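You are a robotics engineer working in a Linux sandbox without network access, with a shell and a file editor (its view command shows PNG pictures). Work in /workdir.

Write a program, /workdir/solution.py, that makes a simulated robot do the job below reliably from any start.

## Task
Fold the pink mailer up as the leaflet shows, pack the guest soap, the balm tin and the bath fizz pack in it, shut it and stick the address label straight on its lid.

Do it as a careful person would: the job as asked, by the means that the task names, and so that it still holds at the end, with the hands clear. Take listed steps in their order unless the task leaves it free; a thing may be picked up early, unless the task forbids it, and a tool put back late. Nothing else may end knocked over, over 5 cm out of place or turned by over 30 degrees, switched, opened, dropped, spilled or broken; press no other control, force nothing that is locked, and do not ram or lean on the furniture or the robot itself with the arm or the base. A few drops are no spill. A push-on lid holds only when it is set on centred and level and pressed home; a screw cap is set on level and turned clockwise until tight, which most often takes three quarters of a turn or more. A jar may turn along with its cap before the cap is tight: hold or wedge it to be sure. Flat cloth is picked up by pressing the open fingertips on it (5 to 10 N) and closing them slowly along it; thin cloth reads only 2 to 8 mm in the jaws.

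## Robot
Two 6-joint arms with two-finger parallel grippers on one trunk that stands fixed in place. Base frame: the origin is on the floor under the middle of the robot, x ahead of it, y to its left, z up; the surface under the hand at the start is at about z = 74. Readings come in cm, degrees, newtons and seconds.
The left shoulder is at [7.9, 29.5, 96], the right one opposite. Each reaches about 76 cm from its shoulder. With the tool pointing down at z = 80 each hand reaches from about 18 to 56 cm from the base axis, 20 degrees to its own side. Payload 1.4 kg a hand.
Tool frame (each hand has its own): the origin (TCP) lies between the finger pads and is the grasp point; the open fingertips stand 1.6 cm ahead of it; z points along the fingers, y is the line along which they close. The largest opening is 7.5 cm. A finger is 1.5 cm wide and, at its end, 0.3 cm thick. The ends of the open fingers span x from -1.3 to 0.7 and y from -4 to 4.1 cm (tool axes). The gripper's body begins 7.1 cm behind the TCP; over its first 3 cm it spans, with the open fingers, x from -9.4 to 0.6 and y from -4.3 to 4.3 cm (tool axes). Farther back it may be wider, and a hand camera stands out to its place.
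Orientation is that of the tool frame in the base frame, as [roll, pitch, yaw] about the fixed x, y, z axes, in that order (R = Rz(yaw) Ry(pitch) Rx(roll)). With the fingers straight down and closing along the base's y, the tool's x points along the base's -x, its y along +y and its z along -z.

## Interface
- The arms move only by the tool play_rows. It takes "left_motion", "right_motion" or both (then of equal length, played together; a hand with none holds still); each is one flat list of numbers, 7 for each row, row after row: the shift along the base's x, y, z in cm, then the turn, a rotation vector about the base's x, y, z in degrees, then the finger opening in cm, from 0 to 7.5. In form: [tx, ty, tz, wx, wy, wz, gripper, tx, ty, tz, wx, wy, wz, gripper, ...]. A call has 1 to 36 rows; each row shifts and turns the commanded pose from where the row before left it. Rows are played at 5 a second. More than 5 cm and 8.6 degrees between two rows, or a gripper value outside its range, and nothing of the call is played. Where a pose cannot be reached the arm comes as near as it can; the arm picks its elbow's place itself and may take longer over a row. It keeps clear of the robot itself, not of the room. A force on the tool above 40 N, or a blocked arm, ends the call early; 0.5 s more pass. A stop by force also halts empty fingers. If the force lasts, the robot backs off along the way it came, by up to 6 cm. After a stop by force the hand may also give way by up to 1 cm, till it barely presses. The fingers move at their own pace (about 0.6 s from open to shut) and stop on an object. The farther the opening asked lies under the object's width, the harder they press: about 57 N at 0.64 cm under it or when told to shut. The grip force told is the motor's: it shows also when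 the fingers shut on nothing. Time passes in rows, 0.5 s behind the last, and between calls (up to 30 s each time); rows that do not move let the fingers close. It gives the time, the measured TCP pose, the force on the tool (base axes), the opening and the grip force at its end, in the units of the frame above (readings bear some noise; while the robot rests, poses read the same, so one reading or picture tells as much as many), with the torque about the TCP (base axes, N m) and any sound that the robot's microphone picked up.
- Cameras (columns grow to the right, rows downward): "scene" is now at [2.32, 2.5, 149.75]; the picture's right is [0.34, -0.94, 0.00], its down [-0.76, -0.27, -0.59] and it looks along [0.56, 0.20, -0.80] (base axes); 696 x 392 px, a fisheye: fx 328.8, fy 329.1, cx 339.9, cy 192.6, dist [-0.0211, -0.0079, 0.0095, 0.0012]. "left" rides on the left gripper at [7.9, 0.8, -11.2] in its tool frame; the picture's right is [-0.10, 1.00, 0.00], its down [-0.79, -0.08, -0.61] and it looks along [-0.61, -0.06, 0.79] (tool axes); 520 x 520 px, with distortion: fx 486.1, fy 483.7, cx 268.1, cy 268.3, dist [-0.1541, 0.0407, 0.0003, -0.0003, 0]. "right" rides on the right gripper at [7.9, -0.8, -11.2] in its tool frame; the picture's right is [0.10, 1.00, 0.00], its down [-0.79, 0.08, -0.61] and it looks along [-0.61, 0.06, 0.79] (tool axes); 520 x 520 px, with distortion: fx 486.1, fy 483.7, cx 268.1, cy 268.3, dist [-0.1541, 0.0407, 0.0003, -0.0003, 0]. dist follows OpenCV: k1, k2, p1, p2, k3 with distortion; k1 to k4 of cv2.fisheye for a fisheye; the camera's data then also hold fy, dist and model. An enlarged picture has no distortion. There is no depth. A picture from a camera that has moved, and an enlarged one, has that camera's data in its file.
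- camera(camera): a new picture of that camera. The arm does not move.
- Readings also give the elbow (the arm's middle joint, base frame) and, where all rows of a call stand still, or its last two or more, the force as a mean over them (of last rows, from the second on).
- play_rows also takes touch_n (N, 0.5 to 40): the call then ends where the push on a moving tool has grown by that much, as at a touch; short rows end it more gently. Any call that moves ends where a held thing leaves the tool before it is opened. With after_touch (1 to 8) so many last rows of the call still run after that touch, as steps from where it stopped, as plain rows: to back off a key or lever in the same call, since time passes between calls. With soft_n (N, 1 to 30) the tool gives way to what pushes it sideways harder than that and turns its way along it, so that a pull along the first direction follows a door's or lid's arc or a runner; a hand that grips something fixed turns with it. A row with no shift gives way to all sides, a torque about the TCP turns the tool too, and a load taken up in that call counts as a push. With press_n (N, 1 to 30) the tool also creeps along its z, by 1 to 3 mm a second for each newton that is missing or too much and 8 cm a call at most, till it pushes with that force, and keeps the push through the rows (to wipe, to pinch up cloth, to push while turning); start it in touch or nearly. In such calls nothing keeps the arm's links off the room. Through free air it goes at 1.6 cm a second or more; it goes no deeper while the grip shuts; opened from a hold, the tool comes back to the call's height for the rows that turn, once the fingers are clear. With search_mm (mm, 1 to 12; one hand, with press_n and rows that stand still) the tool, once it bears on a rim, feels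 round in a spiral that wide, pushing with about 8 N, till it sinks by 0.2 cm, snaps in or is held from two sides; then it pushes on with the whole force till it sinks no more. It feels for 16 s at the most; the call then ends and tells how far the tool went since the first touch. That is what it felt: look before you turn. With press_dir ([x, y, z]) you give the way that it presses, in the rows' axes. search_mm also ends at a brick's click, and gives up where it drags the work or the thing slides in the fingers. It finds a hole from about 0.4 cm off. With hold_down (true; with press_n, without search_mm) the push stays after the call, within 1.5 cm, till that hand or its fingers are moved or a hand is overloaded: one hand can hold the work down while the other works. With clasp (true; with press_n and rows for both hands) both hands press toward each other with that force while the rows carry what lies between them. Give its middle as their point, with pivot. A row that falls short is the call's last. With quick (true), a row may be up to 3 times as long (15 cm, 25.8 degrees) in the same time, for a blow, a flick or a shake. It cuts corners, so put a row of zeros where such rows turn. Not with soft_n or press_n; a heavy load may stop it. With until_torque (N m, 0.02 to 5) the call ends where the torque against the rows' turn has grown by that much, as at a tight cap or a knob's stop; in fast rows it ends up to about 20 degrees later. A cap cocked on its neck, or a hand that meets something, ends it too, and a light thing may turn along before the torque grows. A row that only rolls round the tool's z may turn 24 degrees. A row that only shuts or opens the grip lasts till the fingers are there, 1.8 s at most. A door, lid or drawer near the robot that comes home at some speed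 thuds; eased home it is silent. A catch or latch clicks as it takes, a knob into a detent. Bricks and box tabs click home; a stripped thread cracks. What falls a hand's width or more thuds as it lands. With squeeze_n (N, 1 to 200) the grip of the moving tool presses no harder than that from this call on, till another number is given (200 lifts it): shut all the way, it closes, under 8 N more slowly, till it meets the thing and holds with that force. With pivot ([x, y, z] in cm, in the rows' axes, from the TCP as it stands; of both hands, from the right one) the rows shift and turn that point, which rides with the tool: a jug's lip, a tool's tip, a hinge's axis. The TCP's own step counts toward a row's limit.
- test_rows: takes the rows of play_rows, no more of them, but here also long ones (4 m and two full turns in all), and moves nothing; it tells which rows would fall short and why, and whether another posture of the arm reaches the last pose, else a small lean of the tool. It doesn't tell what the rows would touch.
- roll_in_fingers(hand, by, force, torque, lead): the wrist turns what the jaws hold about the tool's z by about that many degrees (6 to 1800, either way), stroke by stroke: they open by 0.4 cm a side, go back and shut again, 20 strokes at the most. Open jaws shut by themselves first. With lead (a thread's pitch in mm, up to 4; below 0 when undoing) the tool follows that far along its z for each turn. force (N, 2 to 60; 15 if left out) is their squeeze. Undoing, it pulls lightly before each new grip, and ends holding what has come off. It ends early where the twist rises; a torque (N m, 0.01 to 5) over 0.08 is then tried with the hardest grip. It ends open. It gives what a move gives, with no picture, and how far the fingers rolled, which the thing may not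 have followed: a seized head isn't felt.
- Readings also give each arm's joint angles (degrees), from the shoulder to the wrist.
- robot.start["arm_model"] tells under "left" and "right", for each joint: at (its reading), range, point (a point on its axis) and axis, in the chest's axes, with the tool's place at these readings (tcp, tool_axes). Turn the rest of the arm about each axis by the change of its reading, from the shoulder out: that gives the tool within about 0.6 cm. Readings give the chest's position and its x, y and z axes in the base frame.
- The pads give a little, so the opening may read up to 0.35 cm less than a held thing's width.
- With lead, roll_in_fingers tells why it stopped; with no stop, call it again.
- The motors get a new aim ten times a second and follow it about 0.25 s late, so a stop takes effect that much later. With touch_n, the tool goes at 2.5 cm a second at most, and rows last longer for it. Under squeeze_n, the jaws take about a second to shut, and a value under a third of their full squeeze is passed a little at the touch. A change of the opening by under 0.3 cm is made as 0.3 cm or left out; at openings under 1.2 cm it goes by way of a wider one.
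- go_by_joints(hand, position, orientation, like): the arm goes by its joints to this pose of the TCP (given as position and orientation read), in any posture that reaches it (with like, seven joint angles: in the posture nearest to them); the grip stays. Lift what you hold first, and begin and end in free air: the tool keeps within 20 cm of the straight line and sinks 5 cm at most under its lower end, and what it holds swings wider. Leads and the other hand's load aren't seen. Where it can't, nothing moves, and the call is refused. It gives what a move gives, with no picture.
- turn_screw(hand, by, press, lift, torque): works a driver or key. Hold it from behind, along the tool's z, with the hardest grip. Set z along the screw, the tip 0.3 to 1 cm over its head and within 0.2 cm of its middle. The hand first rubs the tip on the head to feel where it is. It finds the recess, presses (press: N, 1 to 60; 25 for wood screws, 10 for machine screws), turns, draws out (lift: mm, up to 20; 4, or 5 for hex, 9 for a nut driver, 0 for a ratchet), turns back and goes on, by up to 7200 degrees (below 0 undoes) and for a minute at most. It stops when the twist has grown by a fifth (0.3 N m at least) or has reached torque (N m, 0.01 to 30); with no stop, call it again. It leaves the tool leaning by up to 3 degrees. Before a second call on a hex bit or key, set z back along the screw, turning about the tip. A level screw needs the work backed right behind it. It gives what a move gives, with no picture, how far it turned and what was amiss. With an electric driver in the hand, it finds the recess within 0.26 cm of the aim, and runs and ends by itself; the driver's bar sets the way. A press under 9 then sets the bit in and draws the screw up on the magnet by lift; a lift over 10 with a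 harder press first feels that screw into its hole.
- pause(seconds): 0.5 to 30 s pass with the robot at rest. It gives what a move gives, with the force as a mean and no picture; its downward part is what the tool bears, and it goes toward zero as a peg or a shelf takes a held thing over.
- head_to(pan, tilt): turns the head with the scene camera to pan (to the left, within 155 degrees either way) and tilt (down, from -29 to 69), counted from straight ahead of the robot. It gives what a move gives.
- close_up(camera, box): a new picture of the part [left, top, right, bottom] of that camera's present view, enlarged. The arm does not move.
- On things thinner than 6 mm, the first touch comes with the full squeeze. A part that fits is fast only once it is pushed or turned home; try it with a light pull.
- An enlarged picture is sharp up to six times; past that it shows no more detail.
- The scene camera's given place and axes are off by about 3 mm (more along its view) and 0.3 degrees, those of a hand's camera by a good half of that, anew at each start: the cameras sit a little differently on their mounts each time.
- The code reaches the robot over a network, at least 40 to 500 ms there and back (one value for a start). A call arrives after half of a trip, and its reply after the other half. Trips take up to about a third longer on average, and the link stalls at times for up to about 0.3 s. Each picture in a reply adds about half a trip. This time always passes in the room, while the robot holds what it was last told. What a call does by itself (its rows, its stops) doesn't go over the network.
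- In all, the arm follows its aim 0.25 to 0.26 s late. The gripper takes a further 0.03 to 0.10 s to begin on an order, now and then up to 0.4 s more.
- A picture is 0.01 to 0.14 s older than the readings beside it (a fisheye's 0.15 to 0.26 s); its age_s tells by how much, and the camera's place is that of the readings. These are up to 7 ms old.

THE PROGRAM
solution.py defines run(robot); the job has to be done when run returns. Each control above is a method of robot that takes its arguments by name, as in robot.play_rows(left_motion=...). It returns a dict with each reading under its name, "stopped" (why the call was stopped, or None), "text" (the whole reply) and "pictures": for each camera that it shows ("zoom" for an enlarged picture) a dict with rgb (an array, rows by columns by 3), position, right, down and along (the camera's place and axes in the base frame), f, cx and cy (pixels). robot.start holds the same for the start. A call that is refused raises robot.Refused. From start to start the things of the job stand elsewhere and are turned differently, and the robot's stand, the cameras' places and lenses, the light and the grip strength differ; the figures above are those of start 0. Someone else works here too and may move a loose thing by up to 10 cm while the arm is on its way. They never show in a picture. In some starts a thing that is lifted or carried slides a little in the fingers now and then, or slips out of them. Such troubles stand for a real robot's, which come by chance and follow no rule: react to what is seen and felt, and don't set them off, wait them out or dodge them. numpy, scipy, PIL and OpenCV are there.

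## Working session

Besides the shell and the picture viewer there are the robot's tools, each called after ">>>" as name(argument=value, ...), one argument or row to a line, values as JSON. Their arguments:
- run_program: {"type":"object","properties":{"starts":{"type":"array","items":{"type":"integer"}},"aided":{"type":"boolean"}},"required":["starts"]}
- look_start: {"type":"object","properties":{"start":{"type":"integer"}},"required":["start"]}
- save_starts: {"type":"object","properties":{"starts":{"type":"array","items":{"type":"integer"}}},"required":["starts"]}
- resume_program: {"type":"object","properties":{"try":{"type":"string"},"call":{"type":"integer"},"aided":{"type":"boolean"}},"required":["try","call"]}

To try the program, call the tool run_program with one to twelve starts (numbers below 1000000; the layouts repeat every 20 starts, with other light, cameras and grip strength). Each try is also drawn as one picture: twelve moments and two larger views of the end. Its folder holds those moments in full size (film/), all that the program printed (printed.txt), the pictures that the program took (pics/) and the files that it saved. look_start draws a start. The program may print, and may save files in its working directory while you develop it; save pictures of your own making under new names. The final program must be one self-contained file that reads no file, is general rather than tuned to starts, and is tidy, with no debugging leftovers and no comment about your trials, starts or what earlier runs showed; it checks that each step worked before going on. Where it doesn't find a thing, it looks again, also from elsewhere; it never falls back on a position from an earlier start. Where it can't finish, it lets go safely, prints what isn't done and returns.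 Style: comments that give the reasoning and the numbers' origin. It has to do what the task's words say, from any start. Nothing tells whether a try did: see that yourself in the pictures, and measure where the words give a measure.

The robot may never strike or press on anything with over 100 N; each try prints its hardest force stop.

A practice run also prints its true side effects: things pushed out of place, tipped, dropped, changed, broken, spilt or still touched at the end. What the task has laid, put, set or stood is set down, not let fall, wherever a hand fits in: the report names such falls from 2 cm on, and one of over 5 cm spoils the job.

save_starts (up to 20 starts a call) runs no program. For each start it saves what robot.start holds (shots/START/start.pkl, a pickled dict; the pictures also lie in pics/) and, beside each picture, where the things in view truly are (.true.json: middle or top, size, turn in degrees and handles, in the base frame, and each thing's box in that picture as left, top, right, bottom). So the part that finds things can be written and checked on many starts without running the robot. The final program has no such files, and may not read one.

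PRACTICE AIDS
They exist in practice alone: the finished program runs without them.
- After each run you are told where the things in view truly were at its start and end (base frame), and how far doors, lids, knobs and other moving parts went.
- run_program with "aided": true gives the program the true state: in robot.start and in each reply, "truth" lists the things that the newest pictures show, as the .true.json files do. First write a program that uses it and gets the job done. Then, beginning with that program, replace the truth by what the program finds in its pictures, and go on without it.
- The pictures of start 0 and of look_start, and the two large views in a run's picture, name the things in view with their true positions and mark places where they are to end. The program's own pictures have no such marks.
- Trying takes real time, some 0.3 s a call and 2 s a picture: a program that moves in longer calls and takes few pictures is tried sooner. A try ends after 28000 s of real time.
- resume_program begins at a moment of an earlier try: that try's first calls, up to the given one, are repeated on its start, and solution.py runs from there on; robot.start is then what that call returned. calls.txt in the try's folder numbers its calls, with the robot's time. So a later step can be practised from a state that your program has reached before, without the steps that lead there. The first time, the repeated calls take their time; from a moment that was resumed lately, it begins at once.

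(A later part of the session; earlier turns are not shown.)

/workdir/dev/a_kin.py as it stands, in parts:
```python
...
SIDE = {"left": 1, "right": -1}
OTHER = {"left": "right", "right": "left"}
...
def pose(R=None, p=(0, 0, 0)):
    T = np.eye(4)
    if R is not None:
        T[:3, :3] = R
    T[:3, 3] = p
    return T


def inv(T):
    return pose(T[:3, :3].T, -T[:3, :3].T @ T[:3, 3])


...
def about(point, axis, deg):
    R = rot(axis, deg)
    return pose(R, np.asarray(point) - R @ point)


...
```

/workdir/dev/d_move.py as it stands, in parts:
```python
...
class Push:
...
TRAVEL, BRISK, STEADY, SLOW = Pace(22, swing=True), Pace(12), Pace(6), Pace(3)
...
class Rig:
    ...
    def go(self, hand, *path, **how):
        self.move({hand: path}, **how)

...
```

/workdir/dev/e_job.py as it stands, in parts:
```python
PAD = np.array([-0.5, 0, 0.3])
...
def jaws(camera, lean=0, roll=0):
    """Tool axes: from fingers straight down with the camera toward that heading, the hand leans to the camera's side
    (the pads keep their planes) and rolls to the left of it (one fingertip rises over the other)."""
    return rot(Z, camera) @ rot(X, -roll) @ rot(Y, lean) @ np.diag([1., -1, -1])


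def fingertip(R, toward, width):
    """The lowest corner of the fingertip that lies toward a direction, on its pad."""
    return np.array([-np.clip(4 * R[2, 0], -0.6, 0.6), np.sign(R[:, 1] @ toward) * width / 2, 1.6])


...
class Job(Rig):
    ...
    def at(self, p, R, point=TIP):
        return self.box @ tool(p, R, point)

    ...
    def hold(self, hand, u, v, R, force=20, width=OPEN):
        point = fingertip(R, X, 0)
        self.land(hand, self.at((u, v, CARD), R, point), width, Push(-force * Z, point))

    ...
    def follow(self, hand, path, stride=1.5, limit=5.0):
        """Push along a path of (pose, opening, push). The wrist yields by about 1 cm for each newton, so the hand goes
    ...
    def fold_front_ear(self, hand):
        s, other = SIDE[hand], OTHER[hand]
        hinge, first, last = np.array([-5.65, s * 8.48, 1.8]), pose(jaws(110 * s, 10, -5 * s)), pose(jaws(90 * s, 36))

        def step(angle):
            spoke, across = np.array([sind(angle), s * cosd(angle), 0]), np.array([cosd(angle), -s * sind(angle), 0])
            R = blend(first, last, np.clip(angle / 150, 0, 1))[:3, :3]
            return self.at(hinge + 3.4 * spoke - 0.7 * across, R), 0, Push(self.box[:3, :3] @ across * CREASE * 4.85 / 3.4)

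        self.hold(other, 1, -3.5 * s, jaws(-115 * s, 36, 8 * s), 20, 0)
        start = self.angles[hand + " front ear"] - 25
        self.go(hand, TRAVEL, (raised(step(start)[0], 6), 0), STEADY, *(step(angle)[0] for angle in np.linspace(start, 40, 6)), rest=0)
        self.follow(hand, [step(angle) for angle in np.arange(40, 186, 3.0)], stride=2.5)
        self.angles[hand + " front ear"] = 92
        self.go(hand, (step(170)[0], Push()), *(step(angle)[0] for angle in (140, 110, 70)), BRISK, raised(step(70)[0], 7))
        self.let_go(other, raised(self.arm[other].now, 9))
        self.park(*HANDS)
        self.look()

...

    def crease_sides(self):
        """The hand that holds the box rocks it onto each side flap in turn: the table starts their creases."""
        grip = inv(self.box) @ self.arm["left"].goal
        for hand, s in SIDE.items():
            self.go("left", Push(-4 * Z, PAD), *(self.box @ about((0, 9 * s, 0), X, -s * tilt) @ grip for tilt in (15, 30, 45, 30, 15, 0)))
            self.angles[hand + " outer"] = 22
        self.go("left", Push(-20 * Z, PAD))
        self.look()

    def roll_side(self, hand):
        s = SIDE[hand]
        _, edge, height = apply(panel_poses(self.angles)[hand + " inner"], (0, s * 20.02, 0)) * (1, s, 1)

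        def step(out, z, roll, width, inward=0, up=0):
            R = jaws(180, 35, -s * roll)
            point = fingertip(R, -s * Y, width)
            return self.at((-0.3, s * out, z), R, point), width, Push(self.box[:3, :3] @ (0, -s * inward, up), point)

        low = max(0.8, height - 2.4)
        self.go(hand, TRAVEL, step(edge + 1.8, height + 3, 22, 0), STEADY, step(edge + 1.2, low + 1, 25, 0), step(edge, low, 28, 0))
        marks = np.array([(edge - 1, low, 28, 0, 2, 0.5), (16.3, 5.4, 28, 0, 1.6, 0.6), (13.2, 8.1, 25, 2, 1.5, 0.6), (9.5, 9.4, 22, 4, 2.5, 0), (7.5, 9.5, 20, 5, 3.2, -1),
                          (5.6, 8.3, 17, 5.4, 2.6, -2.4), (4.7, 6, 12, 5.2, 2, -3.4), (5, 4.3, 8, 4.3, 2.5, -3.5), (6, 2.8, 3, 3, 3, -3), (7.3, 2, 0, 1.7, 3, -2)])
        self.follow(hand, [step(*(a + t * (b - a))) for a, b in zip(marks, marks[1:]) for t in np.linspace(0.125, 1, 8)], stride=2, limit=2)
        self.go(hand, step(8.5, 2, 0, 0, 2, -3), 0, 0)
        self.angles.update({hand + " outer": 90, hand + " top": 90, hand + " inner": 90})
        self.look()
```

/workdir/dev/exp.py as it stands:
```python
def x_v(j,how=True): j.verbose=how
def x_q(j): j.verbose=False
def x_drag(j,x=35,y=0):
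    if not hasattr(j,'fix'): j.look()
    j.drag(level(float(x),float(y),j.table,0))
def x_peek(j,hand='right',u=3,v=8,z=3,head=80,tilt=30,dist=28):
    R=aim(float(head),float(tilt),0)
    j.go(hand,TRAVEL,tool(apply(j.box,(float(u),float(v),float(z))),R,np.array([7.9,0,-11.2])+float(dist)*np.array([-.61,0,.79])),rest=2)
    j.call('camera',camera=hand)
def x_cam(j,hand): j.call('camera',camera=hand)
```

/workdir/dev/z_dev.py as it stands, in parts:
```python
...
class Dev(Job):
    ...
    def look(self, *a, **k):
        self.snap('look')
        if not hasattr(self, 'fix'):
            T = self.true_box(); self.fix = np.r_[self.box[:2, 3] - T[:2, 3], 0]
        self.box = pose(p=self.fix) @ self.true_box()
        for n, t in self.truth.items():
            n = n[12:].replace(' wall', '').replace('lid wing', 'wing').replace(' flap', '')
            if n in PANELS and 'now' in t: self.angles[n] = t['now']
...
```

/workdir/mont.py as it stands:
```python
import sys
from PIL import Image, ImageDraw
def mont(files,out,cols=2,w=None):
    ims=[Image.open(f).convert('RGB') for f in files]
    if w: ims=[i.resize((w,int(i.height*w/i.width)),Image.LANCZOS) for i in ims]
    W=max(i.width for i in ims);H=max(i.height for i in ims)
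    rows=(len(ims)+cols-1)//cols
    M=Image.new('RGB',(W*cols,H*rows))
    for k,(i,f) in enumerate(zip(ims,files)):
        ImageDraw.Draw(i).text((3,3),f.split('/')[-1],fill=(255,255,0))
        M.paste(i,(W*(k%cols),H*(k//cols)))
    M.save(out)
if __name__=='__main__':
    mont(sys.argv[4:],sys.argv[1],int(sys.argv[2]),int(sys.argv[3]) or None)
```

```bash
cd /workdir && cat L B && ./L 12 4 1400 70
```

```text
#!/bin/bash
# L [n pics] [cols] [width] : log of the last run and a montage of its last pictures
cd /workdir; d=$(ls -d runs/* | sort -V | tail -1); echo $d; cut -c1-230 $d/log.txt | tail -${4:-70}
python3 mont.py pics/m.png ${2:-3} ${3:-440} $(ls $d/pics/*.png | sort -V | tail -${1:-6})
#!/bin/bash
cd /workdir; python3 dry.py "$@"; ./build.sh "$@"
runs/068_start11
106 snap look 143 box[ 0.4 -0.3 0.1] 0/0 B~35 F~85 LBe~86 LFe=-37 RBe~91 RFe=-37
== fold_front done: call 106 t 257.4
== x_v done: call 106 t 257.4
107 l[ 0.4 3.6 -0.1] e[-0.6 0.1 -0.4] r[ 0 1 -1] f[ 0.6 0.5 -18.3] w0.0/41 box[ 0.4 -0.4 0.1] 0/0 B=35 F=85 LBe=86 LFe=-37 RBe=91 RFe~-37
108 r[ -9.8 -15.4 10.1] e[-5.8 -3.9 8.3] r[ -9 5 -23] f[0. 0.7 1.5] w0.4/0 box[ 0.4 -0.4 0.1] 0/0 B=35 F=85 LBe=86 LFe=-37 RBe=91 RFe=-37
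109 r[ -5.2 -11.6 1.9] e[-1.2 -0.1 0.1] r[-1 2 0] f[ 1.9 -0.5 1. ] w0.0/39 box[ 0.4 -0.4 0.1] 0/0 B=35 F=112 LBe=86 LFe=-37 RBe=91 RFe=4
110 r[ -5.2 -11.6 1.8] e[-1.2 -0.1 -0. ] r[0 2 0] f[3.2 0.9 0.4] w0.0/38
111 r[-5.1 -9.8 1.7] e[-2.8 -0.2 -0.1] r[-1 6 0] f[4.2 1.9 2.5] w0.0/38 box[ 0.4 -0.4 0.1] 0/0 B=35 F=117 LBe=86 LFe=-37 RBe=91
112 r[-4.9 -9.1 1.8] e[-2.5 0.6 0. ] r[1 5 1] f[ 4. 1.7 -1. ] w0.0/38 box[ 0.4 -0.4 0.1] 0/0 B=35 F=121 LBe=86 LFe=-37 RBe=91
113 r[-5. -7.7 1.9] e[-2.8 0.5 0.1] r[1 6 0] f[ 3.3 1.7 -1. ] w0.0/38 box[ 0.4 -0.4 0.1] 0/0 B=35 F=120 LBe=86 LFe=-37 RBe=91 RFe=-9
114 r[-7.3 -5.7 1.1] e[-2.1 -0.7 -0.7] r[-2 5 0] f[ 0.7 0.5 -0.1] w0.0/38 box[ 0.4 -0.4 0.1] 0/0 B=35 F=98 LBe=86 LFe=-37 RBe=91 RFe=-8
115 r[ -2.6 -10.1 9. ] e[0.1 0.2 0.2] r[0 0 0] f[ 0. -0.6 0.6] w0.0/38 box[ 1. -0.4 0.1] 4/0 B=34 F=86 LBe=86 LFe=-37 RBe=91 RFe=-10
116 l[1.1 3.4 9.3] e[0.2 0. 0.1] r[ 0 -1 0] f[-0.1 -0.4 -0.7] w0.0/41 box[ 0.9 -0.3 0.1] 4/0 B=34 F=85 LBe=86 LFe=-37 RBe=91 RFe=-10
117 l[-11.9 46.7 22.3] e[-0.1 0.2 -0.2] r[0 0 0] f[ 0.2 -0.4 1. ] w0.0/41 r[-12.1 -45.2 22.3] e[-0.3 0.3 -0.1] r[0 0 0] f[ 0.2 -0.4 2.7] w0.0/38 box[ 0.9 -0.3 0.1] 4/0 B~34 F~85 LBe~86 LFe=-37 RBe~91 RFe=-10
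118 snap look 157 box[ 0.9 -0.3 0.1] 4/0 B~34 F~85 LBe~86 LFe=-37 RBe~91 RFe=-10
== fold_front_ear_right done: call 118 t 289.3
== x_q done: call 118 t 289.3
131 snap look 172 box[ 0.8 -0.4 0.1] -3/0 B~34 F~86 LBe~86 LFe=-10 RBe~91 RFe=-10
== fold_front_ear_left done: call 131 t 322.1
136 snap look 177 box[-0.2 -0.2 0.1] -2/0 B=92 F=85 LBe=90 LFe=-10 RBe=91 RFe~-10
== stand_back done: call 136 t 333.8
== x_v done: call 136 t 333.8
137 l[1.7 8.2 3.4] e[ 0.1 -0.1 0.2] r[ 0 0 -1] f[-2. 0.6 -1.1] w0.2/55 box[ 2.6 -1.6 0.4] 9/1 B=92 F=86 LBe=81 LFe=-20 RBe=91 RFe~-10
138 l[1.1 7.8 3.5] e[-0.5 -0.5 0.2] r[-1 0 0] f[ 5.5 -0.4 -9.3] w0.2/55 box[ 1.5 -1.9 0.4] 7/2 B=92 F=86 LBe=84 LFe=-20 Lo=6 RBe=91 RFe~-10
139 l[0.6 7.8 2.8] e[-1.1 -0.5 -0.5] r[-1 2 -1] f[ 4.7 0.1 -23.2] w0.2/55
140 snap look 182 box[ 1.5 -1.9 0.4] 7/2 B=92 F=86 LBe=84 LFe=-20 Lo=6 RBe=91 RFe~-10
== crease_sides done: call 140 t 346.7
141 r[ -0.8 -20. 0.5] e[-0.5 0. -0.3] r[0 1 0] f[-0.7 -0.8 2.7] w0.0/38 box[ 0.5 -0.3 0.4] 0/2 B=92 F~86 LBe=84 LFe=-20 Lo=6 RBe~91 RFe=-10
142 r[ -0.7 -19.8 0.6] e[-0.4 -1.1 -0.7] r[-2 1 -1] f[ 0.9 4.7 -0.3] w0.0/38 box[ 0.5 -0.3 0.4] 0/2 B=92 F~86 LBe=84 LFe=-20 Lo=5 RBe~91 RFe=-10
143 r[ -0.3 -19. 3. ] e[ 0. -1.3 -0.1] r[-2 0 -2] f[0.5 5.9 0.4] w0.0/38 box[ 0.7 -0.2 0.4] 1/1 B=92 F~86 LBe=83 LFe=-20 Lo=4 RBe~91 RFe=-10 Ri=12 Ro=4 Rt=13
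144 r[ -0.1 -17.8 4.4] e[ 0.2 -0.8 0.1] r[-1 -1 -1] f[ 0.7 5.8 -0.2] w0.0/38 box[ 0.8 -0.1 0.3] 1/1 B=92 F~86 LBe=82 LFe=-20 Lo=3 RBe~91 RFe=-10 Ri=15 Ro=5 Rt=28
145 r[ 0.1 -14.7 6.8] e[0.4 0.8 0.7] r[ 2 -2 1] f[ 0.1 2.3 -0.9] w0.6/0 box[ 0.8 -0.1 0.3] 1/1 B~92 F~86 LBe=82 LFe=-20 RBe~91 RFe=-16 Ri=14 Ro=18 Rt=52
146 r[ 0. -12.3 8.9] e[0.3 0.9 0.8] r[ 2 -2 1] f[-0.1 1. -0.4] w2.0/0 box[ 0.8 -0.1 0.3] 1/1 B~92 F~86 LBe=82 LFe=-20 RBe~91 RFe=-21 Ri=10 Ro=41 Rt=47
147 r[-0.1 -9.2 9.8] e[0.2 0.8 0.6] r[ 2 -1 1] f[ 0.3 1.2 -1.4] w3.7/0 box[ 0.8 -0.1 0.3] 1/1 B~92 F~86 LBe=82 LFe=-20 RBe=91 RFe~-21 Ri=10 Ro=60 Rt=48
148 r[-0.2 -6.6 9.8] e[0.1 0.7 0.4] r[ 1 -1 1] f[-0.9 0.3 0.5] w5.0/0 box[ 0.9 -0.1 0.3] 1/1 B~92 F~86 LBe=82 LFe=-20 RBe=91 RFe~-21 Ri=8 Ro=51 Rt=44
149 r[-0.1 -5.7 7.8] e[ 0.2 -0.4 0.1] r[-1 -1 -1] f[-2. 0.7 1.7] w5.3/0 box[ 0.9 -0.1 0.2] 1/0 B~92 F~86 LBe=82 LFe=-20 RBe=91 RFe=-23 Ri=8 Ro=56 Rt=50
150 r[ 0.5 -6. 6.2] e[ 0.8 -1.3 0.2] r[-3 -2 -2] f[-1.7 3.1 -0.9] w5.4/2 box[ 0.9 -0. 0.1] 1/0 B~92 F~86 LBe=82 LFe=-20 RBe=91 RFe=-22 Ri=6 Ro=53 Rt=61
151 r[ 0.5 -7.1 4.4] e[ 0.8 -2.2 -0.1] r[-4 -1 -2] f[-0.2 6.2 -5. ] w4.4/3 box[ 0.9 -0. 0.1] 1/0 B~92 F~86 LBe=82 LFe=-20 RBe=91 RFe=-20 Ro=39 Rt=109
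152 r[ 0.5 -7.5 3.2] e[ 0.8 -0.4 1.1] r[-1 -2 -1] f[ 3.4 5.8 -10. ] w1.9/4 box[ 0.9 -0. 0.1] 1/0 B~92 F~86 LBe=82 LFe=-20 RBe=95 RFe=-20 Ri=9 Ro=10 Rt=136
153 r[ 0.5 -7.4 3.2] e[ 0.8 -0.1 1.2] r[-1 -2 0] f[ 4.4 6.4 -12. ] w1.7/3 box[ 0.9 -0. 0.1] 1/0 B~92 F~86 LBe=82 LFe=-20 RBe=97 RFe=-20 Ri=9 Ro=10 Rt=138
154 r[ 0.5 -7.3 3.2] e[ 0.8 -0. 1.2] r[-1 -2 0] f[ 5. 6.5 -13.3] w1.7/4 box[ 0.9 -0. 0.1] 1/0 B~92 F~86 LBe=82 LFe=-20 RBe=98 RFe=-20 Ri=9 Ro=10 Rt=138
   !! 155 ['stops so far: 1, the hardest at 40 N', 'stopped in row 1 (left hand): the force on the tool passed its limit at 40 N (the readings are from after the stop); the commanded pose is now the measured one']
155 r[ 0.6 -7.1 2.9] e[0.9 0.2 0.9] r[-1 -2 0] f[ 4. 6. -11.3] w1.6/0 box[ 0.9 -0. 0.2] 1/0 B~92 F~86 LBe=82 LFe=-20 RBe=120 RFe=-20 Ri=9 Ro=12 Rt=145
   !! 156 ['stops so far: 1, the hardest at 40 N']
   !! 157 ['stops so far: 1, the hardest at 40 N']
: " + str(reply["stopped"] or short and short[2]))
<run_path>.Failed: a move ended early: stopped in row 1 (left hand): the force on the tool passed its limit at 40 N (the readings are from after the stop); the commanded pose is now the measured one

158 snap fail 201 box[ 0.9 -0. 0.2] 1/0 B~92 F~86 LBe=82 LFe=-20 RBe~119 RFe=-20 Ri=9 Ro=12 Rt=145
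```

```bash
cd /workdir && d=runs/068_start11; ls $d/pics/*.png | sort -V | sed 's/.*\///' | tr '\n' ' '; python3 mont.py pics/m.png 4 380 $d/pics/14[3-9]*.png $d/pics/15[0-2]*.png $d/pics/157*.png $d/pics/182*.png
```

```text
121_zoom.png 143_zoom.png 157_zoom.png 172_zoom.png 177_zoom.png 182_zoom.png 201_zoom.png Traceback (most recent call last):
  File "/workdir/mont.py", line 14, in <module>
    mont(sys.argv[4:],sys.argv[1],int(sys.argv[2]),int(sys.argv[3]) or None)
    ~~~~^^^^^^^^^^^^^^^^^^^^^^^^^^^^^^^^^^^^^^^^^^^^^^^^^^^^^^^^^^^^^^^^^^^^
  File "/workdir/mont.py", line 4, in mont
    ims=[Image.open(f).convert('RGB') for f in files]
         ~~~~~~~~~~^^^
    fp = builtins.open(filename, "rb")
FileNotFoundError: [Errno 2] No such file or directory: 'runs/068_start11/pics/15[0-2]*.png'
```

View /workdir/pics/m.png

```text
read_image /workdir/pics/m.png failed: ret.returncode=1, ret.stderr=b'convert: the picture is 5600x2800 pixels; each side may be at most 4096\n'
```

```bash
cd /workdir && d=runs/068_start11; python3 mont.py pics/m.png 2 600 $d/pics/143*.png $d/pics/157*.png $d/pics/182*.png $d/pics/201*.png
```

```text
(no output)
```

View /workdir/pics/m.png

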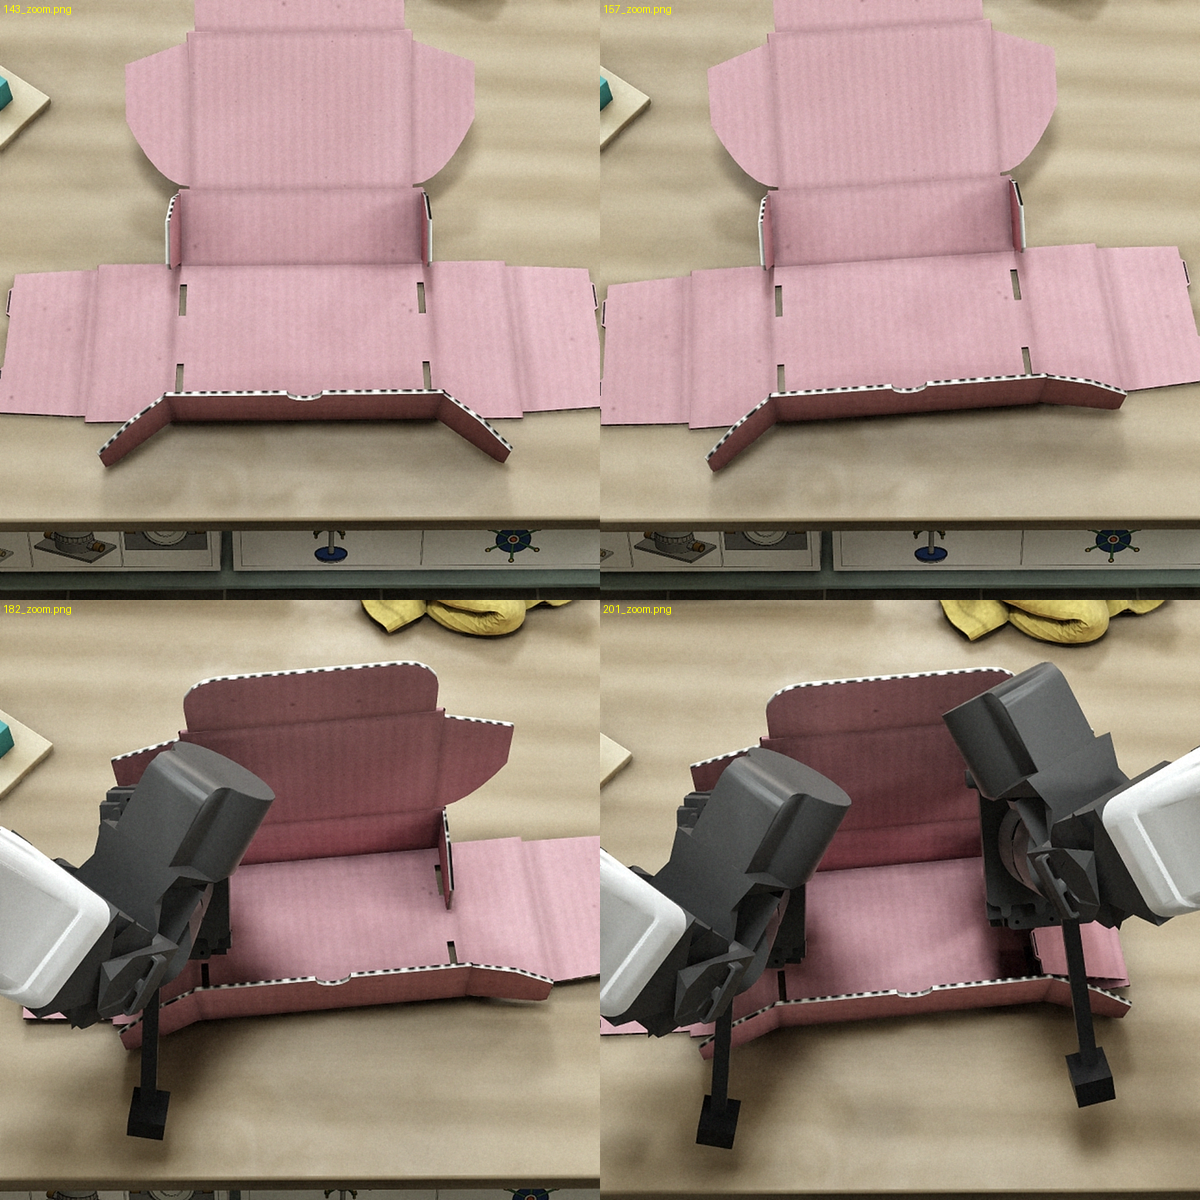

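```bash
cd /workdir && python3 - <<'E'
import re
p='dev/e_job.py'; s=open(p).read()
s=s.replace("self.hold(other, 1, -3.5 * s, jaws(-115 * s, 36, 8 * s), 20, 0)","self.hold(other, -4.4, -4.5 * s, jaws(-100 * s, 34, -2 * s), 18, 0)")
i=s.index("    def crease_sides(self):")
s=s[:i]+'''    def roll_side(self, hand):
        s, other = SIDE[hand], OTHER[hand]
        held = self.arm[other].goal

        def step(out, z, roll, width, inward=0, up=0):
            R = jaws(180, 35, -s * roll)
            point = fingertip(R, -s * Y, width)
            return self.at((-0.3, s * out, z), R, point), width, Push(self.box[:3, :3] @ (0, -s * inward, up), point)

        self.go(hand, TRAVEL, step(22, 8, 22, 0), BRISK, step(22.3, 2.5, 25, 0))
        self.go(other, Push(-3 * Z, PAD), self.box @ about((0, -9 * s, 0), X, 10 * s) @ inv(self.box) @ held)
        self.go(hand, step(21, 1, 28, 0), step(18, 1, 28, 0))
        self.go(other, held, Push(-16 * Z, PAD))
        marks = np.array([(18, 1, 28, 0, 1, 1.2), (15.5, 4.2, 28, 0, 1.3, 1.1), (12.5, 7, 25, 2, 1.6, 0.6), (9.6, 8, 22, 4, 3.5, 0), (7.2, 8.2, 20, 5, 3.8, -1.5),
                          (5.4, 7.3, 17, 5.2, 2.6, -2.8), (4.6, 5.7, 12, 5, 2, -3.4), (4.8, 4.2, 8, 4.3, 2, -3.8), (5.9, 2.7, 3, 3.1, 2, -3), (7.3, 2, 0, 1.7, 2, -2)])
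        self.follow(hand, [step(*(a + t * (b - a))) for a, b in zip(marks, marks[1:]) for t in np.linspace(0.125, 1, 8)], stride=2, limit=2)
        self.go(hand, step(8.5, 2, 0, 0, 1, -3), 0, 0)
        self.angles.update({hand + " outer": 90, hand + " top": 90, hand + " inner": 90})
        self.look()
'''
open(p,'w').write(s)
E
./B "x_v fold_front_ear:right x_q fold_front_ear:left stand_back x_v:own roll_side:right" 068_start11/ck_fold_front.pkl
```

```text
(40.2, -1, 3) x_v t=257 
   fold_front_ear:right t=290 hands=0.2[5, 4]@108 card=-1.6[1, 1]@116 stuff=1.8[9, 0]@111
   x_q t=290 
   fold_front_ear:left t=325 hands=0.2[5, 4]@119 card=-1.5[0, 1]@129
   stand_back t=337 cmd trunk=3.5[9]@134 card=-0.7[1, 8]@134
   x_v:own t=337 
   roll_side:right t=361 hands=2.4[11, 11]@151 cmd trunk=2.4[9]@138 card=-0.7[1, 8]@136 stuff=-2.3[6, 0]@137
resume at call 106
```

```bash
cd /workdir && cat opt.py dry.py dev/b_shape.py dev/b_model.py
```

```text
"""opt.py "prep stages" "stages" [ck.pkl] n : tunes V(value,lo,hi) marks in the code for clearance"""
import sys,copy
argv=sys.argv[1:]; sys.argv=sys.argv[:1]
exec(open('/workdir/dry.py').read().split("if __name__")[0])
from multiprocessing import Pool
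NEED={'stuff':(0.5,1),'joint':(4,4),'cmd hands':(1.5,1),'hands':(1.5,1),'table':(.8,1),'card':(-2.2,.6),'trunk':(1.5,1),'cmd trunk':(1.5,1)}
def play(j,stages):
    for st in stages.split():
        name,*args=st.split(':'); globals()[name](j,*args) if name.startswith('x_') else getattr(j,name)(*args)
j0=Dry(R0); j0.park(*HANDS); j0.box=level(31.5,0,74,0)
if len(argv)>3: j0.load('/workdir/runs/'+argv[2])
play(j0,argv[0]); VS.clear()
def score(x):
    for k,v in zip(VS,x): VS[k][0]=v
    j=copy.deepcopy(j0); j.worst.clear()
    try: play(j,argv[1])
    except Failed as e: return -50+.1*j.ncall,str(e)
    m=np.array([(v[0]-NEED[k][0])/NEED[k][1] for k,v in j.worst.items()])
    return -np.log(np.exp(-2*m).sum())/2,' '.join(f'{k}={v[0]}{v[1]}@{v[2]}' for k,v in j.worst.items())
print('start',score([])); A=np.array(list(VS.values()),float); mu,lo,hi=A.T.copy(); sd=(hi-lo)/3; rng=np.random.default_rng(0); pop=[]
with Pool(2) as p:
    for g in range(int(argv[-1])):
        xs=np.clip(mu+sd*rng.standard_normal((20,len(mu))),lo,hi); xs[0]=mu
        pop=sorted(pop+list(zip(p.map(score,xs),map(tuple,xs))),reverse=True)[:6]; E=np.array([x for _,x in pop]); mu=E.mean(0); sd=.6*sd+.4*E.std(0)
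print(pop[0][0]); print(A[:,0]); print(np.round(pop[0][1],1))
"""dry.py "stages" [x y yaw ...] : reach and clearances without the simulator"""
import sys,glob
src=''.join(open(f).read() for f in sorted(glob.glob('/workdir/dev/[a-z]_*.py'))+['/workdir/dev/exp.py'])
exec(src)
print=_print
class R0: start=pickle.load(open('/workdir/shots/5/start.pkl','rb'))
class Dry(Dev):
    dry=True
    def call(self,name,**kw):
        self.ncall+=1
        if name=='play_rows': self.t+=.7+len(kw.get('left_motion',kw.get('right_motion')))/35
        for a in self.arm.values(): a.q_read=a.q; a.width=6.7 if a.grip==0 and a.push[2]<-10 else a.grip
        return {'stopped':None,'text':''}
    def snap(self,*a,**k): pass
    def look(self,*a,**k): pass
    def show(self,*a,**k): pass
def dry(stages,x,y,yaw,quiet=False):
    j=Dry(R0); j.park(*HANDS); j.box=level(x,y,74,yaw)
    if CK: j.load('/workdir/runs/'+CK)
    j.worst.clear(); out=[]
    for st in stages.split():
        name,*args=st.split(':')
        try: globals()[name](j,*args) if name.startswith('x_') else getattr(j,name)(*args)
        except Failed as e: out.append(f'{st} FAILED {e}'); break
        out.append(f'{st} t={j.t:.0f} '+' '.join(f'{k}={v[0]}{v[1]}@{v[2]}' for k,v in j.worst.items() if v[0]<{'joint':10,'cmd hands':2,'hands':2.5,'table':2,'card':1,'stuff':2}.get(k,4.5))); j.worst.clear()
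    print((x,y,yaw),'\n   '.join(out))
CK=None
if __name__=='__main__':
    if sys.argv[-1].endswith('.pkl'): CK=sys.argv.pop()
    a=[float(v) for v in sys.argv[2:]] or [40.2,-1,3]
    for k in range(0,len(a),3): dry(sys.argv[1],*a[k:k+3])


def block(xs, ys, zs):
    return np.array([(x, y, z) for x in xs for y in ys for z in zs], float)


def drum(a, b, radius):
    axis = unit(np.subtract(b, a))
    spoke = radius * unit(np.cross(axis, (0.1, 0.2, 0.3)))
    return np.array([end + rot(axis, deg) @ spoke for end in np.array([a, b]) for deg in range(0, 360, 45)])


FINGER = [np.r_[block((-0.6, 0.6), (0, 0.3), [1.6]), block((-2.9, 0.6), (0, 0.7), [-0.9])],
          np.r_[block((-2.9, 0.6), (0, 0.7), [-0.9]), block((-6.3, 0.6), (0, 2.3), [-4.5])],
          np.r_[block((-6.3, 0.6), (0, 2.3), [-4.5]), block((-10.3, 0.6), (0, 2.3), (-5.8, -8.2))]]
PALM = [block((-10.2, 0.6), (-4.4, 4.4), (-7.1, -9.3)), block((-10, -7), (-1.5, 1.5), (-9, -12)), drum((-4.4, 0, -9.3), (-4.4, 0, -19), 3.2),
        block((7.3, 10.2), (-2, 2), (-10.6, -13.8)), drum((8.5, 0, -13), (-1.5, 0, -12), 0.8)]
WRIST_PARTS = [block((4.4, 10.4), (-3, 3), (3, 9.0)), drum((0, -3.6, 0), (0, 3.6, 0), 3.6), block((0, 7.4), (-2.5, 2.5), (0, 6))]
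FOREARM = [drum((4, 0, 6), (24.5, 0, 6), 3.2), block((-4, 8), (-4, 4), (-4, 9))]


def arm_parts(hand, q, width):
    """The arm as convex bodies (their corners in the base frame): the two fingertips first."""
    _, elbow, pitch, _, tcp = links(hand, q)
    fingers = [(part + (0, width / 2, 0)) * (1, s, 1) for part in FINGER for s in (1, -1)]
    return [apply(T, part) for T, parts in ((tcp, fingers + PALM), (pitch, WRIST_PARTS), (elbow, FOREARM)) for part in parts]


def _directions(n=700):
    z, turn = np.linspace(-1, 1, n), np.arange(n) * np.pi * (3 - np.sqrt(5))
    return np.r_[np.c_[np.sqrt(1 - z * z) * np.cos(turn), np.sqrt(1 - z * z) * np.sin(turn), z], np.eye(3), -np.eye(3)].T


DIRECTIONS = _directions()


def gaps(these, those):
    """The least gap between each pair of convex bodies: the widest slab that fits between them."""
    high = np.array([(body @ DIRECTIONS).max(0) for body in these], np.float32)
    low = np.array([(body @ DIRECTIONS).min(0) for body in those], np.float32)
    return (low - high[:, None]).max(-1)


def panel_bodies(box, angles):
    return {name: apply(box @ T, [(u, v, z) for u, v in PANELS[name][3] for z in (-CARD / 2, CARD / 2)]) for name, T in panel_poses(angles).items()}


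TRUNK = block((-10, 15.5), (-36, 36), (60, 85))


CARD = 0.26


def _mirrored(half):
    return half + [(u, -v) for u, v in reversed(half)]


def _panels():
    notch = [(-11.05 + 1.1 * np.cos(a), 1.1 * np.sin(a)) for a in np.radians([90, 65, 40, 15])]
    ear = [(5.95, 8.48), (5.95, 13.45), (6.3, 13.8), (9.2, 13.8), (10.6, 11.4), (10.8, 8.48)]
    P = {
        "base": (None, (0, 0), None, _mirrored([(5.65, 8.83), (-5.65, 8.83)])),
        "front": ("base", (-5.65, 0), Y, _mirrored([(-5.65, 8.6), (-11.05, 8.6)] + notch)),
        "back": ("base", (5.65, 0), -Y, _mirrored([(5.65, 8.6), (11.0, 8.6)])),
        "lid": ("back", (10.96, 0), -Y, _mirrored([(10.96, 7.83), (22.1, 7.83)])),
        "tuck": ("lid", (21.96, 0), -Y, _mirrored([(21.96, 7.35), (24.9, 7.35), (25.9, 7.05), (26.65, 6.3), (26.95, 5.3)])),
    }
    for hand, s in SIDE.items():
        def side(points, su=1):
            return [(su * u, s * v) for u, v in points]
        P[hand + " outer"] = ("base", (0, s * 8.83), s * X, side([(5.78, 8.83), (5.78, 14.24), (-5.78, 14.24), (-5.78, 8.83)]))
        P[hand + " top"] = (hand + " outer", (0, s * 14.12), s * X, side([(5.38, 14.12), (5.38, 14.82), (-5.38, 14.82), (-5.38, 14.12)]))
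        P[hand + " inner"] = (hand + " top", (0, s * 14.82), s * X, side([(5.38, 14.82), (5.15, 20.02), (-5.15, 20.02), (-5.38, 14.82)]))
        P[hand + " front ear"] = ("front", (0, s * 8.48), s * X, side(ear, -1))
        P[hand + " back ear"] = ("back", (0, s * 8.48), s * X, side(ear))
        P[hand + " wing"] = ("lid", (0, s * 7.7), s * X, side(
            [(11.25, 7.7), (11.45, 8.7), (12.3, 9.85), (13.9, 11.1), (16.0, 12.2), (19.95, 12.2), (21.45, 7.7)]))
    return P


PANELS = _panels()


def panel_poses(angles):
    out = {}
    for name, (parent, pivot, axis, _) in PANELS.items():
        out[name] = pose(p=(0, 0, CARD / 2)) if parent is None else out[parent] @ about((*pivot, 0), axis, angles.get(name, 0))
    return out


class View:
    def __init__(self, pic):
        self.rgb = np.asarray(pic["rgb"], np.float32)
        axes = np.c_[pic["right"], pic["down"], pic["along"]]
        self.T = pose(Rot.from_matrix(axes).as_matrix(), pic["position"])
        self.f, self.c = np.array([pic["f"], pic.get("fy", pic["f"])]), np.array([pic["cx"], pic["cy"]])
        self.model, self.k = pic.get("model"), pic.get("dist")

    def pixels(self, cam):
        """Pixels of points given in the camera's own frame."""
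        xy = cam[..., :2] / np.maximum(cam[..., 2:], 1e-3)
        r2 = (xy ** 2).sum(-1, keepdims=True) + 1e-12
        if self.model == "fisheye":
            t = np.arctan(np.sqrt(r2))
            xy = xy * t * np.polyval([*self.k[3::-1], 1], t * t) / np.sqrt(r2)
        elif self.model:
            r2 = np.minimum(r2, 1.5)
            xy = xy * (1 + self.k[0] * r2 + self.k[1] * r2 ** 2 + self.k[4] * r2 ** 3)
        return xy * self.f + self.c

    def project(self, pts):
        return self.pixels(apply(inv(self.T), pts))

    def inside(self, px, margin=2):
        h, w = self.rgb.shape[:2]
        return (px[..., 0] >= margin) & (px[..., 0] < w - 1 - margin) & (px[..., 1] >= margin) & (px[..., 1] < h - 1 - margin)

    def sample(self, px, image=None):
        px = np.asarray(px, np.float32)
        return cv2.remap(self.rgb if image is None else image, px[..., 0], px[..., 1], cv2.INTER_LINEAR)
```

```bash
cd /workdir && python3 - <<'E'
p='dev/e_job.py'; s=open(p).read()
s=s.replace("self.hold(other, -4.4, -4.5 * s, jaws(-100 * s, 34, -2 * s), 18, 0)","self.hold(other, -4.4, -4.3 * s, jaws(-100 * s, 30, -2 * s), 18, 0)")
s=s.replace("pose(jaws(110 * s, 10, -5 * s)), pose(jaws(90 * s, 36))","pose(jaws(115 * s, 20, -8 * s)), pose(jaws(100 * s, 38, -6 * s))")
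open(p,'w').write(s)
E
./B "x_v fold_front_ear:right x_q fold_front_ear:left stand_back x_v:own roll_side:right" 068_start11/ck_fold_front.pkl
```

```text
(40.2, -1, 3) x_v t=257 
   fold_front_ear:right t=290 hands=0.7[5, 4]@114 card=-1.5[1, 1]@116 stuff=1.2[9, 0]@115
   x_q t=290 
   fold_front_ear:left t=325 hands=0.6[5, 6]@127 card=-1.4[0, 1]@129
   stand_back t=336 cmd trunk=3.5[9]@134 card=-0.7[1, 8]@134
   x_v:own t=336 
   roll_side:right t=360 hands=2.4[11, 11]@151 cmd trunk=2.4[9]@138 card=-0.7[1, 8]@136 stuff=-2.3[6, 0]@137
resume at call 106
```

```bash
cd /workdir && sed -i 's/pose(jaws(100 \* s, 38, -6 \* s))/pose(jaws(100 * s, 45, -6 * s))/; s/np.clip(angle \/ 150, 0, 1))\[:3, :3\]/np.clip(angle \/ 160, 0, 1))[:3, :3]/' dev/e_job.py && ./B "x_v fold_front_ear:right x_q fold_front_ear:left stand_back x_v:own roll_side:right" 068_start11/ck_fold_front.pkl
```

```text
(40.2, -1, 3) x_v t=257 
   fold_front_ear:right t=290 hands=1.1[5, 4]@108 card=-1.6[0, 14]@115 stuff=0.7[9, 0]@111
   x_q t=290 
   fold_front_ear:left t=325 hands=1.1[5, 4]@119 card=-1.6[1, 8]@128 stuff=0.9[9, 1]@126
   stand_back t=336 cmd trunk=3.5[9]@134 card=-0.7[1, 8]@134
   x_v:own t=336 
   roll_side:right t=360 hands=2.4[11, 11]@151 cmd trunk=2.4[9]@138 card=-0.7[1, 8]@136 stuff=-2.3[6, 0]@137
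resume at call 106
```

>>> resume_program(
  try="068_start11",
  call=106,
  aided=true,
)

```text
start 11: the program ran to its end; ended at 370 s after 88 calls; force stops 0; side effects: gift box left front ear is still touched; gift box left back ear is still touched; gift box right side is still touched; gift box right inner is still touched; picture: runs/069_start11/film.png
truly, at the start (base frame, cm): pink mailer middle [33.3, 1.5, 74.1], turned -95.0 degrees; guest soap middle [45.3, 34.4, 75.9], turned -127.0 degrees; pink mailer inside top [33.7, 1.5, 74.3], turned -95.0 degrees; balm tin middle [51.6, 29.7, 75.8], turned -127.0 degrees; bath fizz pack middle [57.8, 25.0, 76.0], turned -127.0 degrees; address label middle [50.7, -42.9, 81.5], turned -78.0 degrees; pink mailer right outer wall middle [32.3, -9.9, 74.1], turned to -0.0 degrees (shut 90.0, open 0.0); pink mailer right wall top middle [32.1, -12.9, 74.1], turned to 0.0 degrees (shut 90.0, open 0.0); pink mailer right inner wall middle [31.8, -15.8, 74.1], turned to 0.0 degrees (shut 90.0, open 0.0); pink mailer right front ear middle [24.2, -8.7, 74.1], turned to -0.0 degrees (shut 90.0, open 0.0); pink mailer right back ear middle [40.5, -10.1, 74.1], turned to 0.0 degrees (shut 90.0, open 0.0); pink mailer front wall middle [25.1, 2.3, 74.1], turned to -0.0 degrees (shut 90.0, open 0.0); pink mailer back wall middle [41.6, 0.8, 74.1], turned to -0.0 degrees (shut 90.0, open 0.0); pink mailer right lid wing middle [49.0, -9.5, 74.1], turned to 0.0 degrees (shut 90.0, open 0.0); pink mailer lid middle [49.7, 0.1, 74.1], turned to -0.0 degrees (shut 90.0, open 0.0); pink mailer left outer wall middle [34.3, 13.0, 74.1], turned to -0.0 degrees (shut 90.0, open 0.0)
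truly, at the end (base frame, cm): pink mailer middle [41.4, 0.0, 74.1], turned -92.0 degrees; pink mailer inside top [41.8, 0.0, 74.3], turned -92.0 degrees; bath fizz pack middle [57.8, 25.0, 76.0], turned -127.0 degrees; pink mailer right wall top middle [41.1, -8.5, 79.7], turned to 46.5 degrees (shut 90.0, open 0.0); pink mailer right inner wall middle [41.1, -7.9, 77.3], turned to 125.3 degrees (shut 90.0, open 0.0); pink mailer right outer wall middle [41.1, -8.8, 76.8], turned to 90.5 degrees (shut 90.0, open 0.0); pink mailer left back ear middle [44.8, 8.4, 76.6], turned to 90.4 degrees (shut 90.0, open 0.0); pink mailer right front ear middle [37.4, -8.3, 77.1], turned to 89.9 degrees (shut 90.0, open 0.0); pink mailer left outer wall middle [41.8, 11.5, 74.2], turned to 0.7 degrees (shut 90.0, open 0.0); pink mailer left front ear middle [38.0, 8.7, 77.1], turned to 89.4 degrees (shut 90.0, open 0.0); pink mailer left wall top middle [41.9, 14.5, 74.2], turned to 0.1 degrees (shut 90.0, open 0.0); pink mailer right lid wing middle [46.7, -9.8, 85.1], turned to -3.5 degrees (shut 90.0, open 0.0); pink mailer left lid wing middle [47.3, 9.4, 85.1], turned to 0.1 degrees (shut 90.0, open 0.0); pink mailer left inner wall middle [42.0, 17.4, 74.3], turned to -0.1 degrees (shut 90.0, open 0.0); pink mailer back wall middle [47.0, -0.2, 76.8], turned to 91.8 degrees (shut 90.0, open 0.0); pink mailer front wall middle [35.3, 0.2, 76.7], turned to 79.4 degrees (shut 90.0, open 0.0)
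truly, parts that move: pink mailer right outer wall turns from 90 (shut) to 0 (open) degrees: -0 at the start, -0.9 to 91 on the way, 90.5 at the end; pink mailer right wall top turns from 90 (shut) to 0 (open) degrees: 0 at the start, -0.7 to 46.5 on the way, 46.5 at the end; pink mailer right inner wall turns from 90 (shut) to 0 (open) degrees: 0 at the start, -0.6 to 125.4 on the way, 125.3 at the end; pink mailer right front ear turns from 90 (shut) to 0 (open) degrees: -0 at the start, -77.5 to 166 on the way, 89.9 at the end; pink mailer right back ear turns from 90 (shut) to 0 (open) degrees: 0 at the start, 0 to 104.8 on the way, 90.8 at the end; pink mailer front wall turns from 90 (shut) to 0 (open) degrees: -0 at the start, -0 to 160.9 on the way, 79.4 at the end; pink mailer back wall turns from 90 (shut) to 0 (open) degrees: -0 at the start, -0 to 92.5 on the way, 91.8 at the end; pink mailer right lid wing turns from 90 (shut) to 0 (open) degrees: 0 at the start, -6.3 to 0 on the way, -3.5 at the end
```

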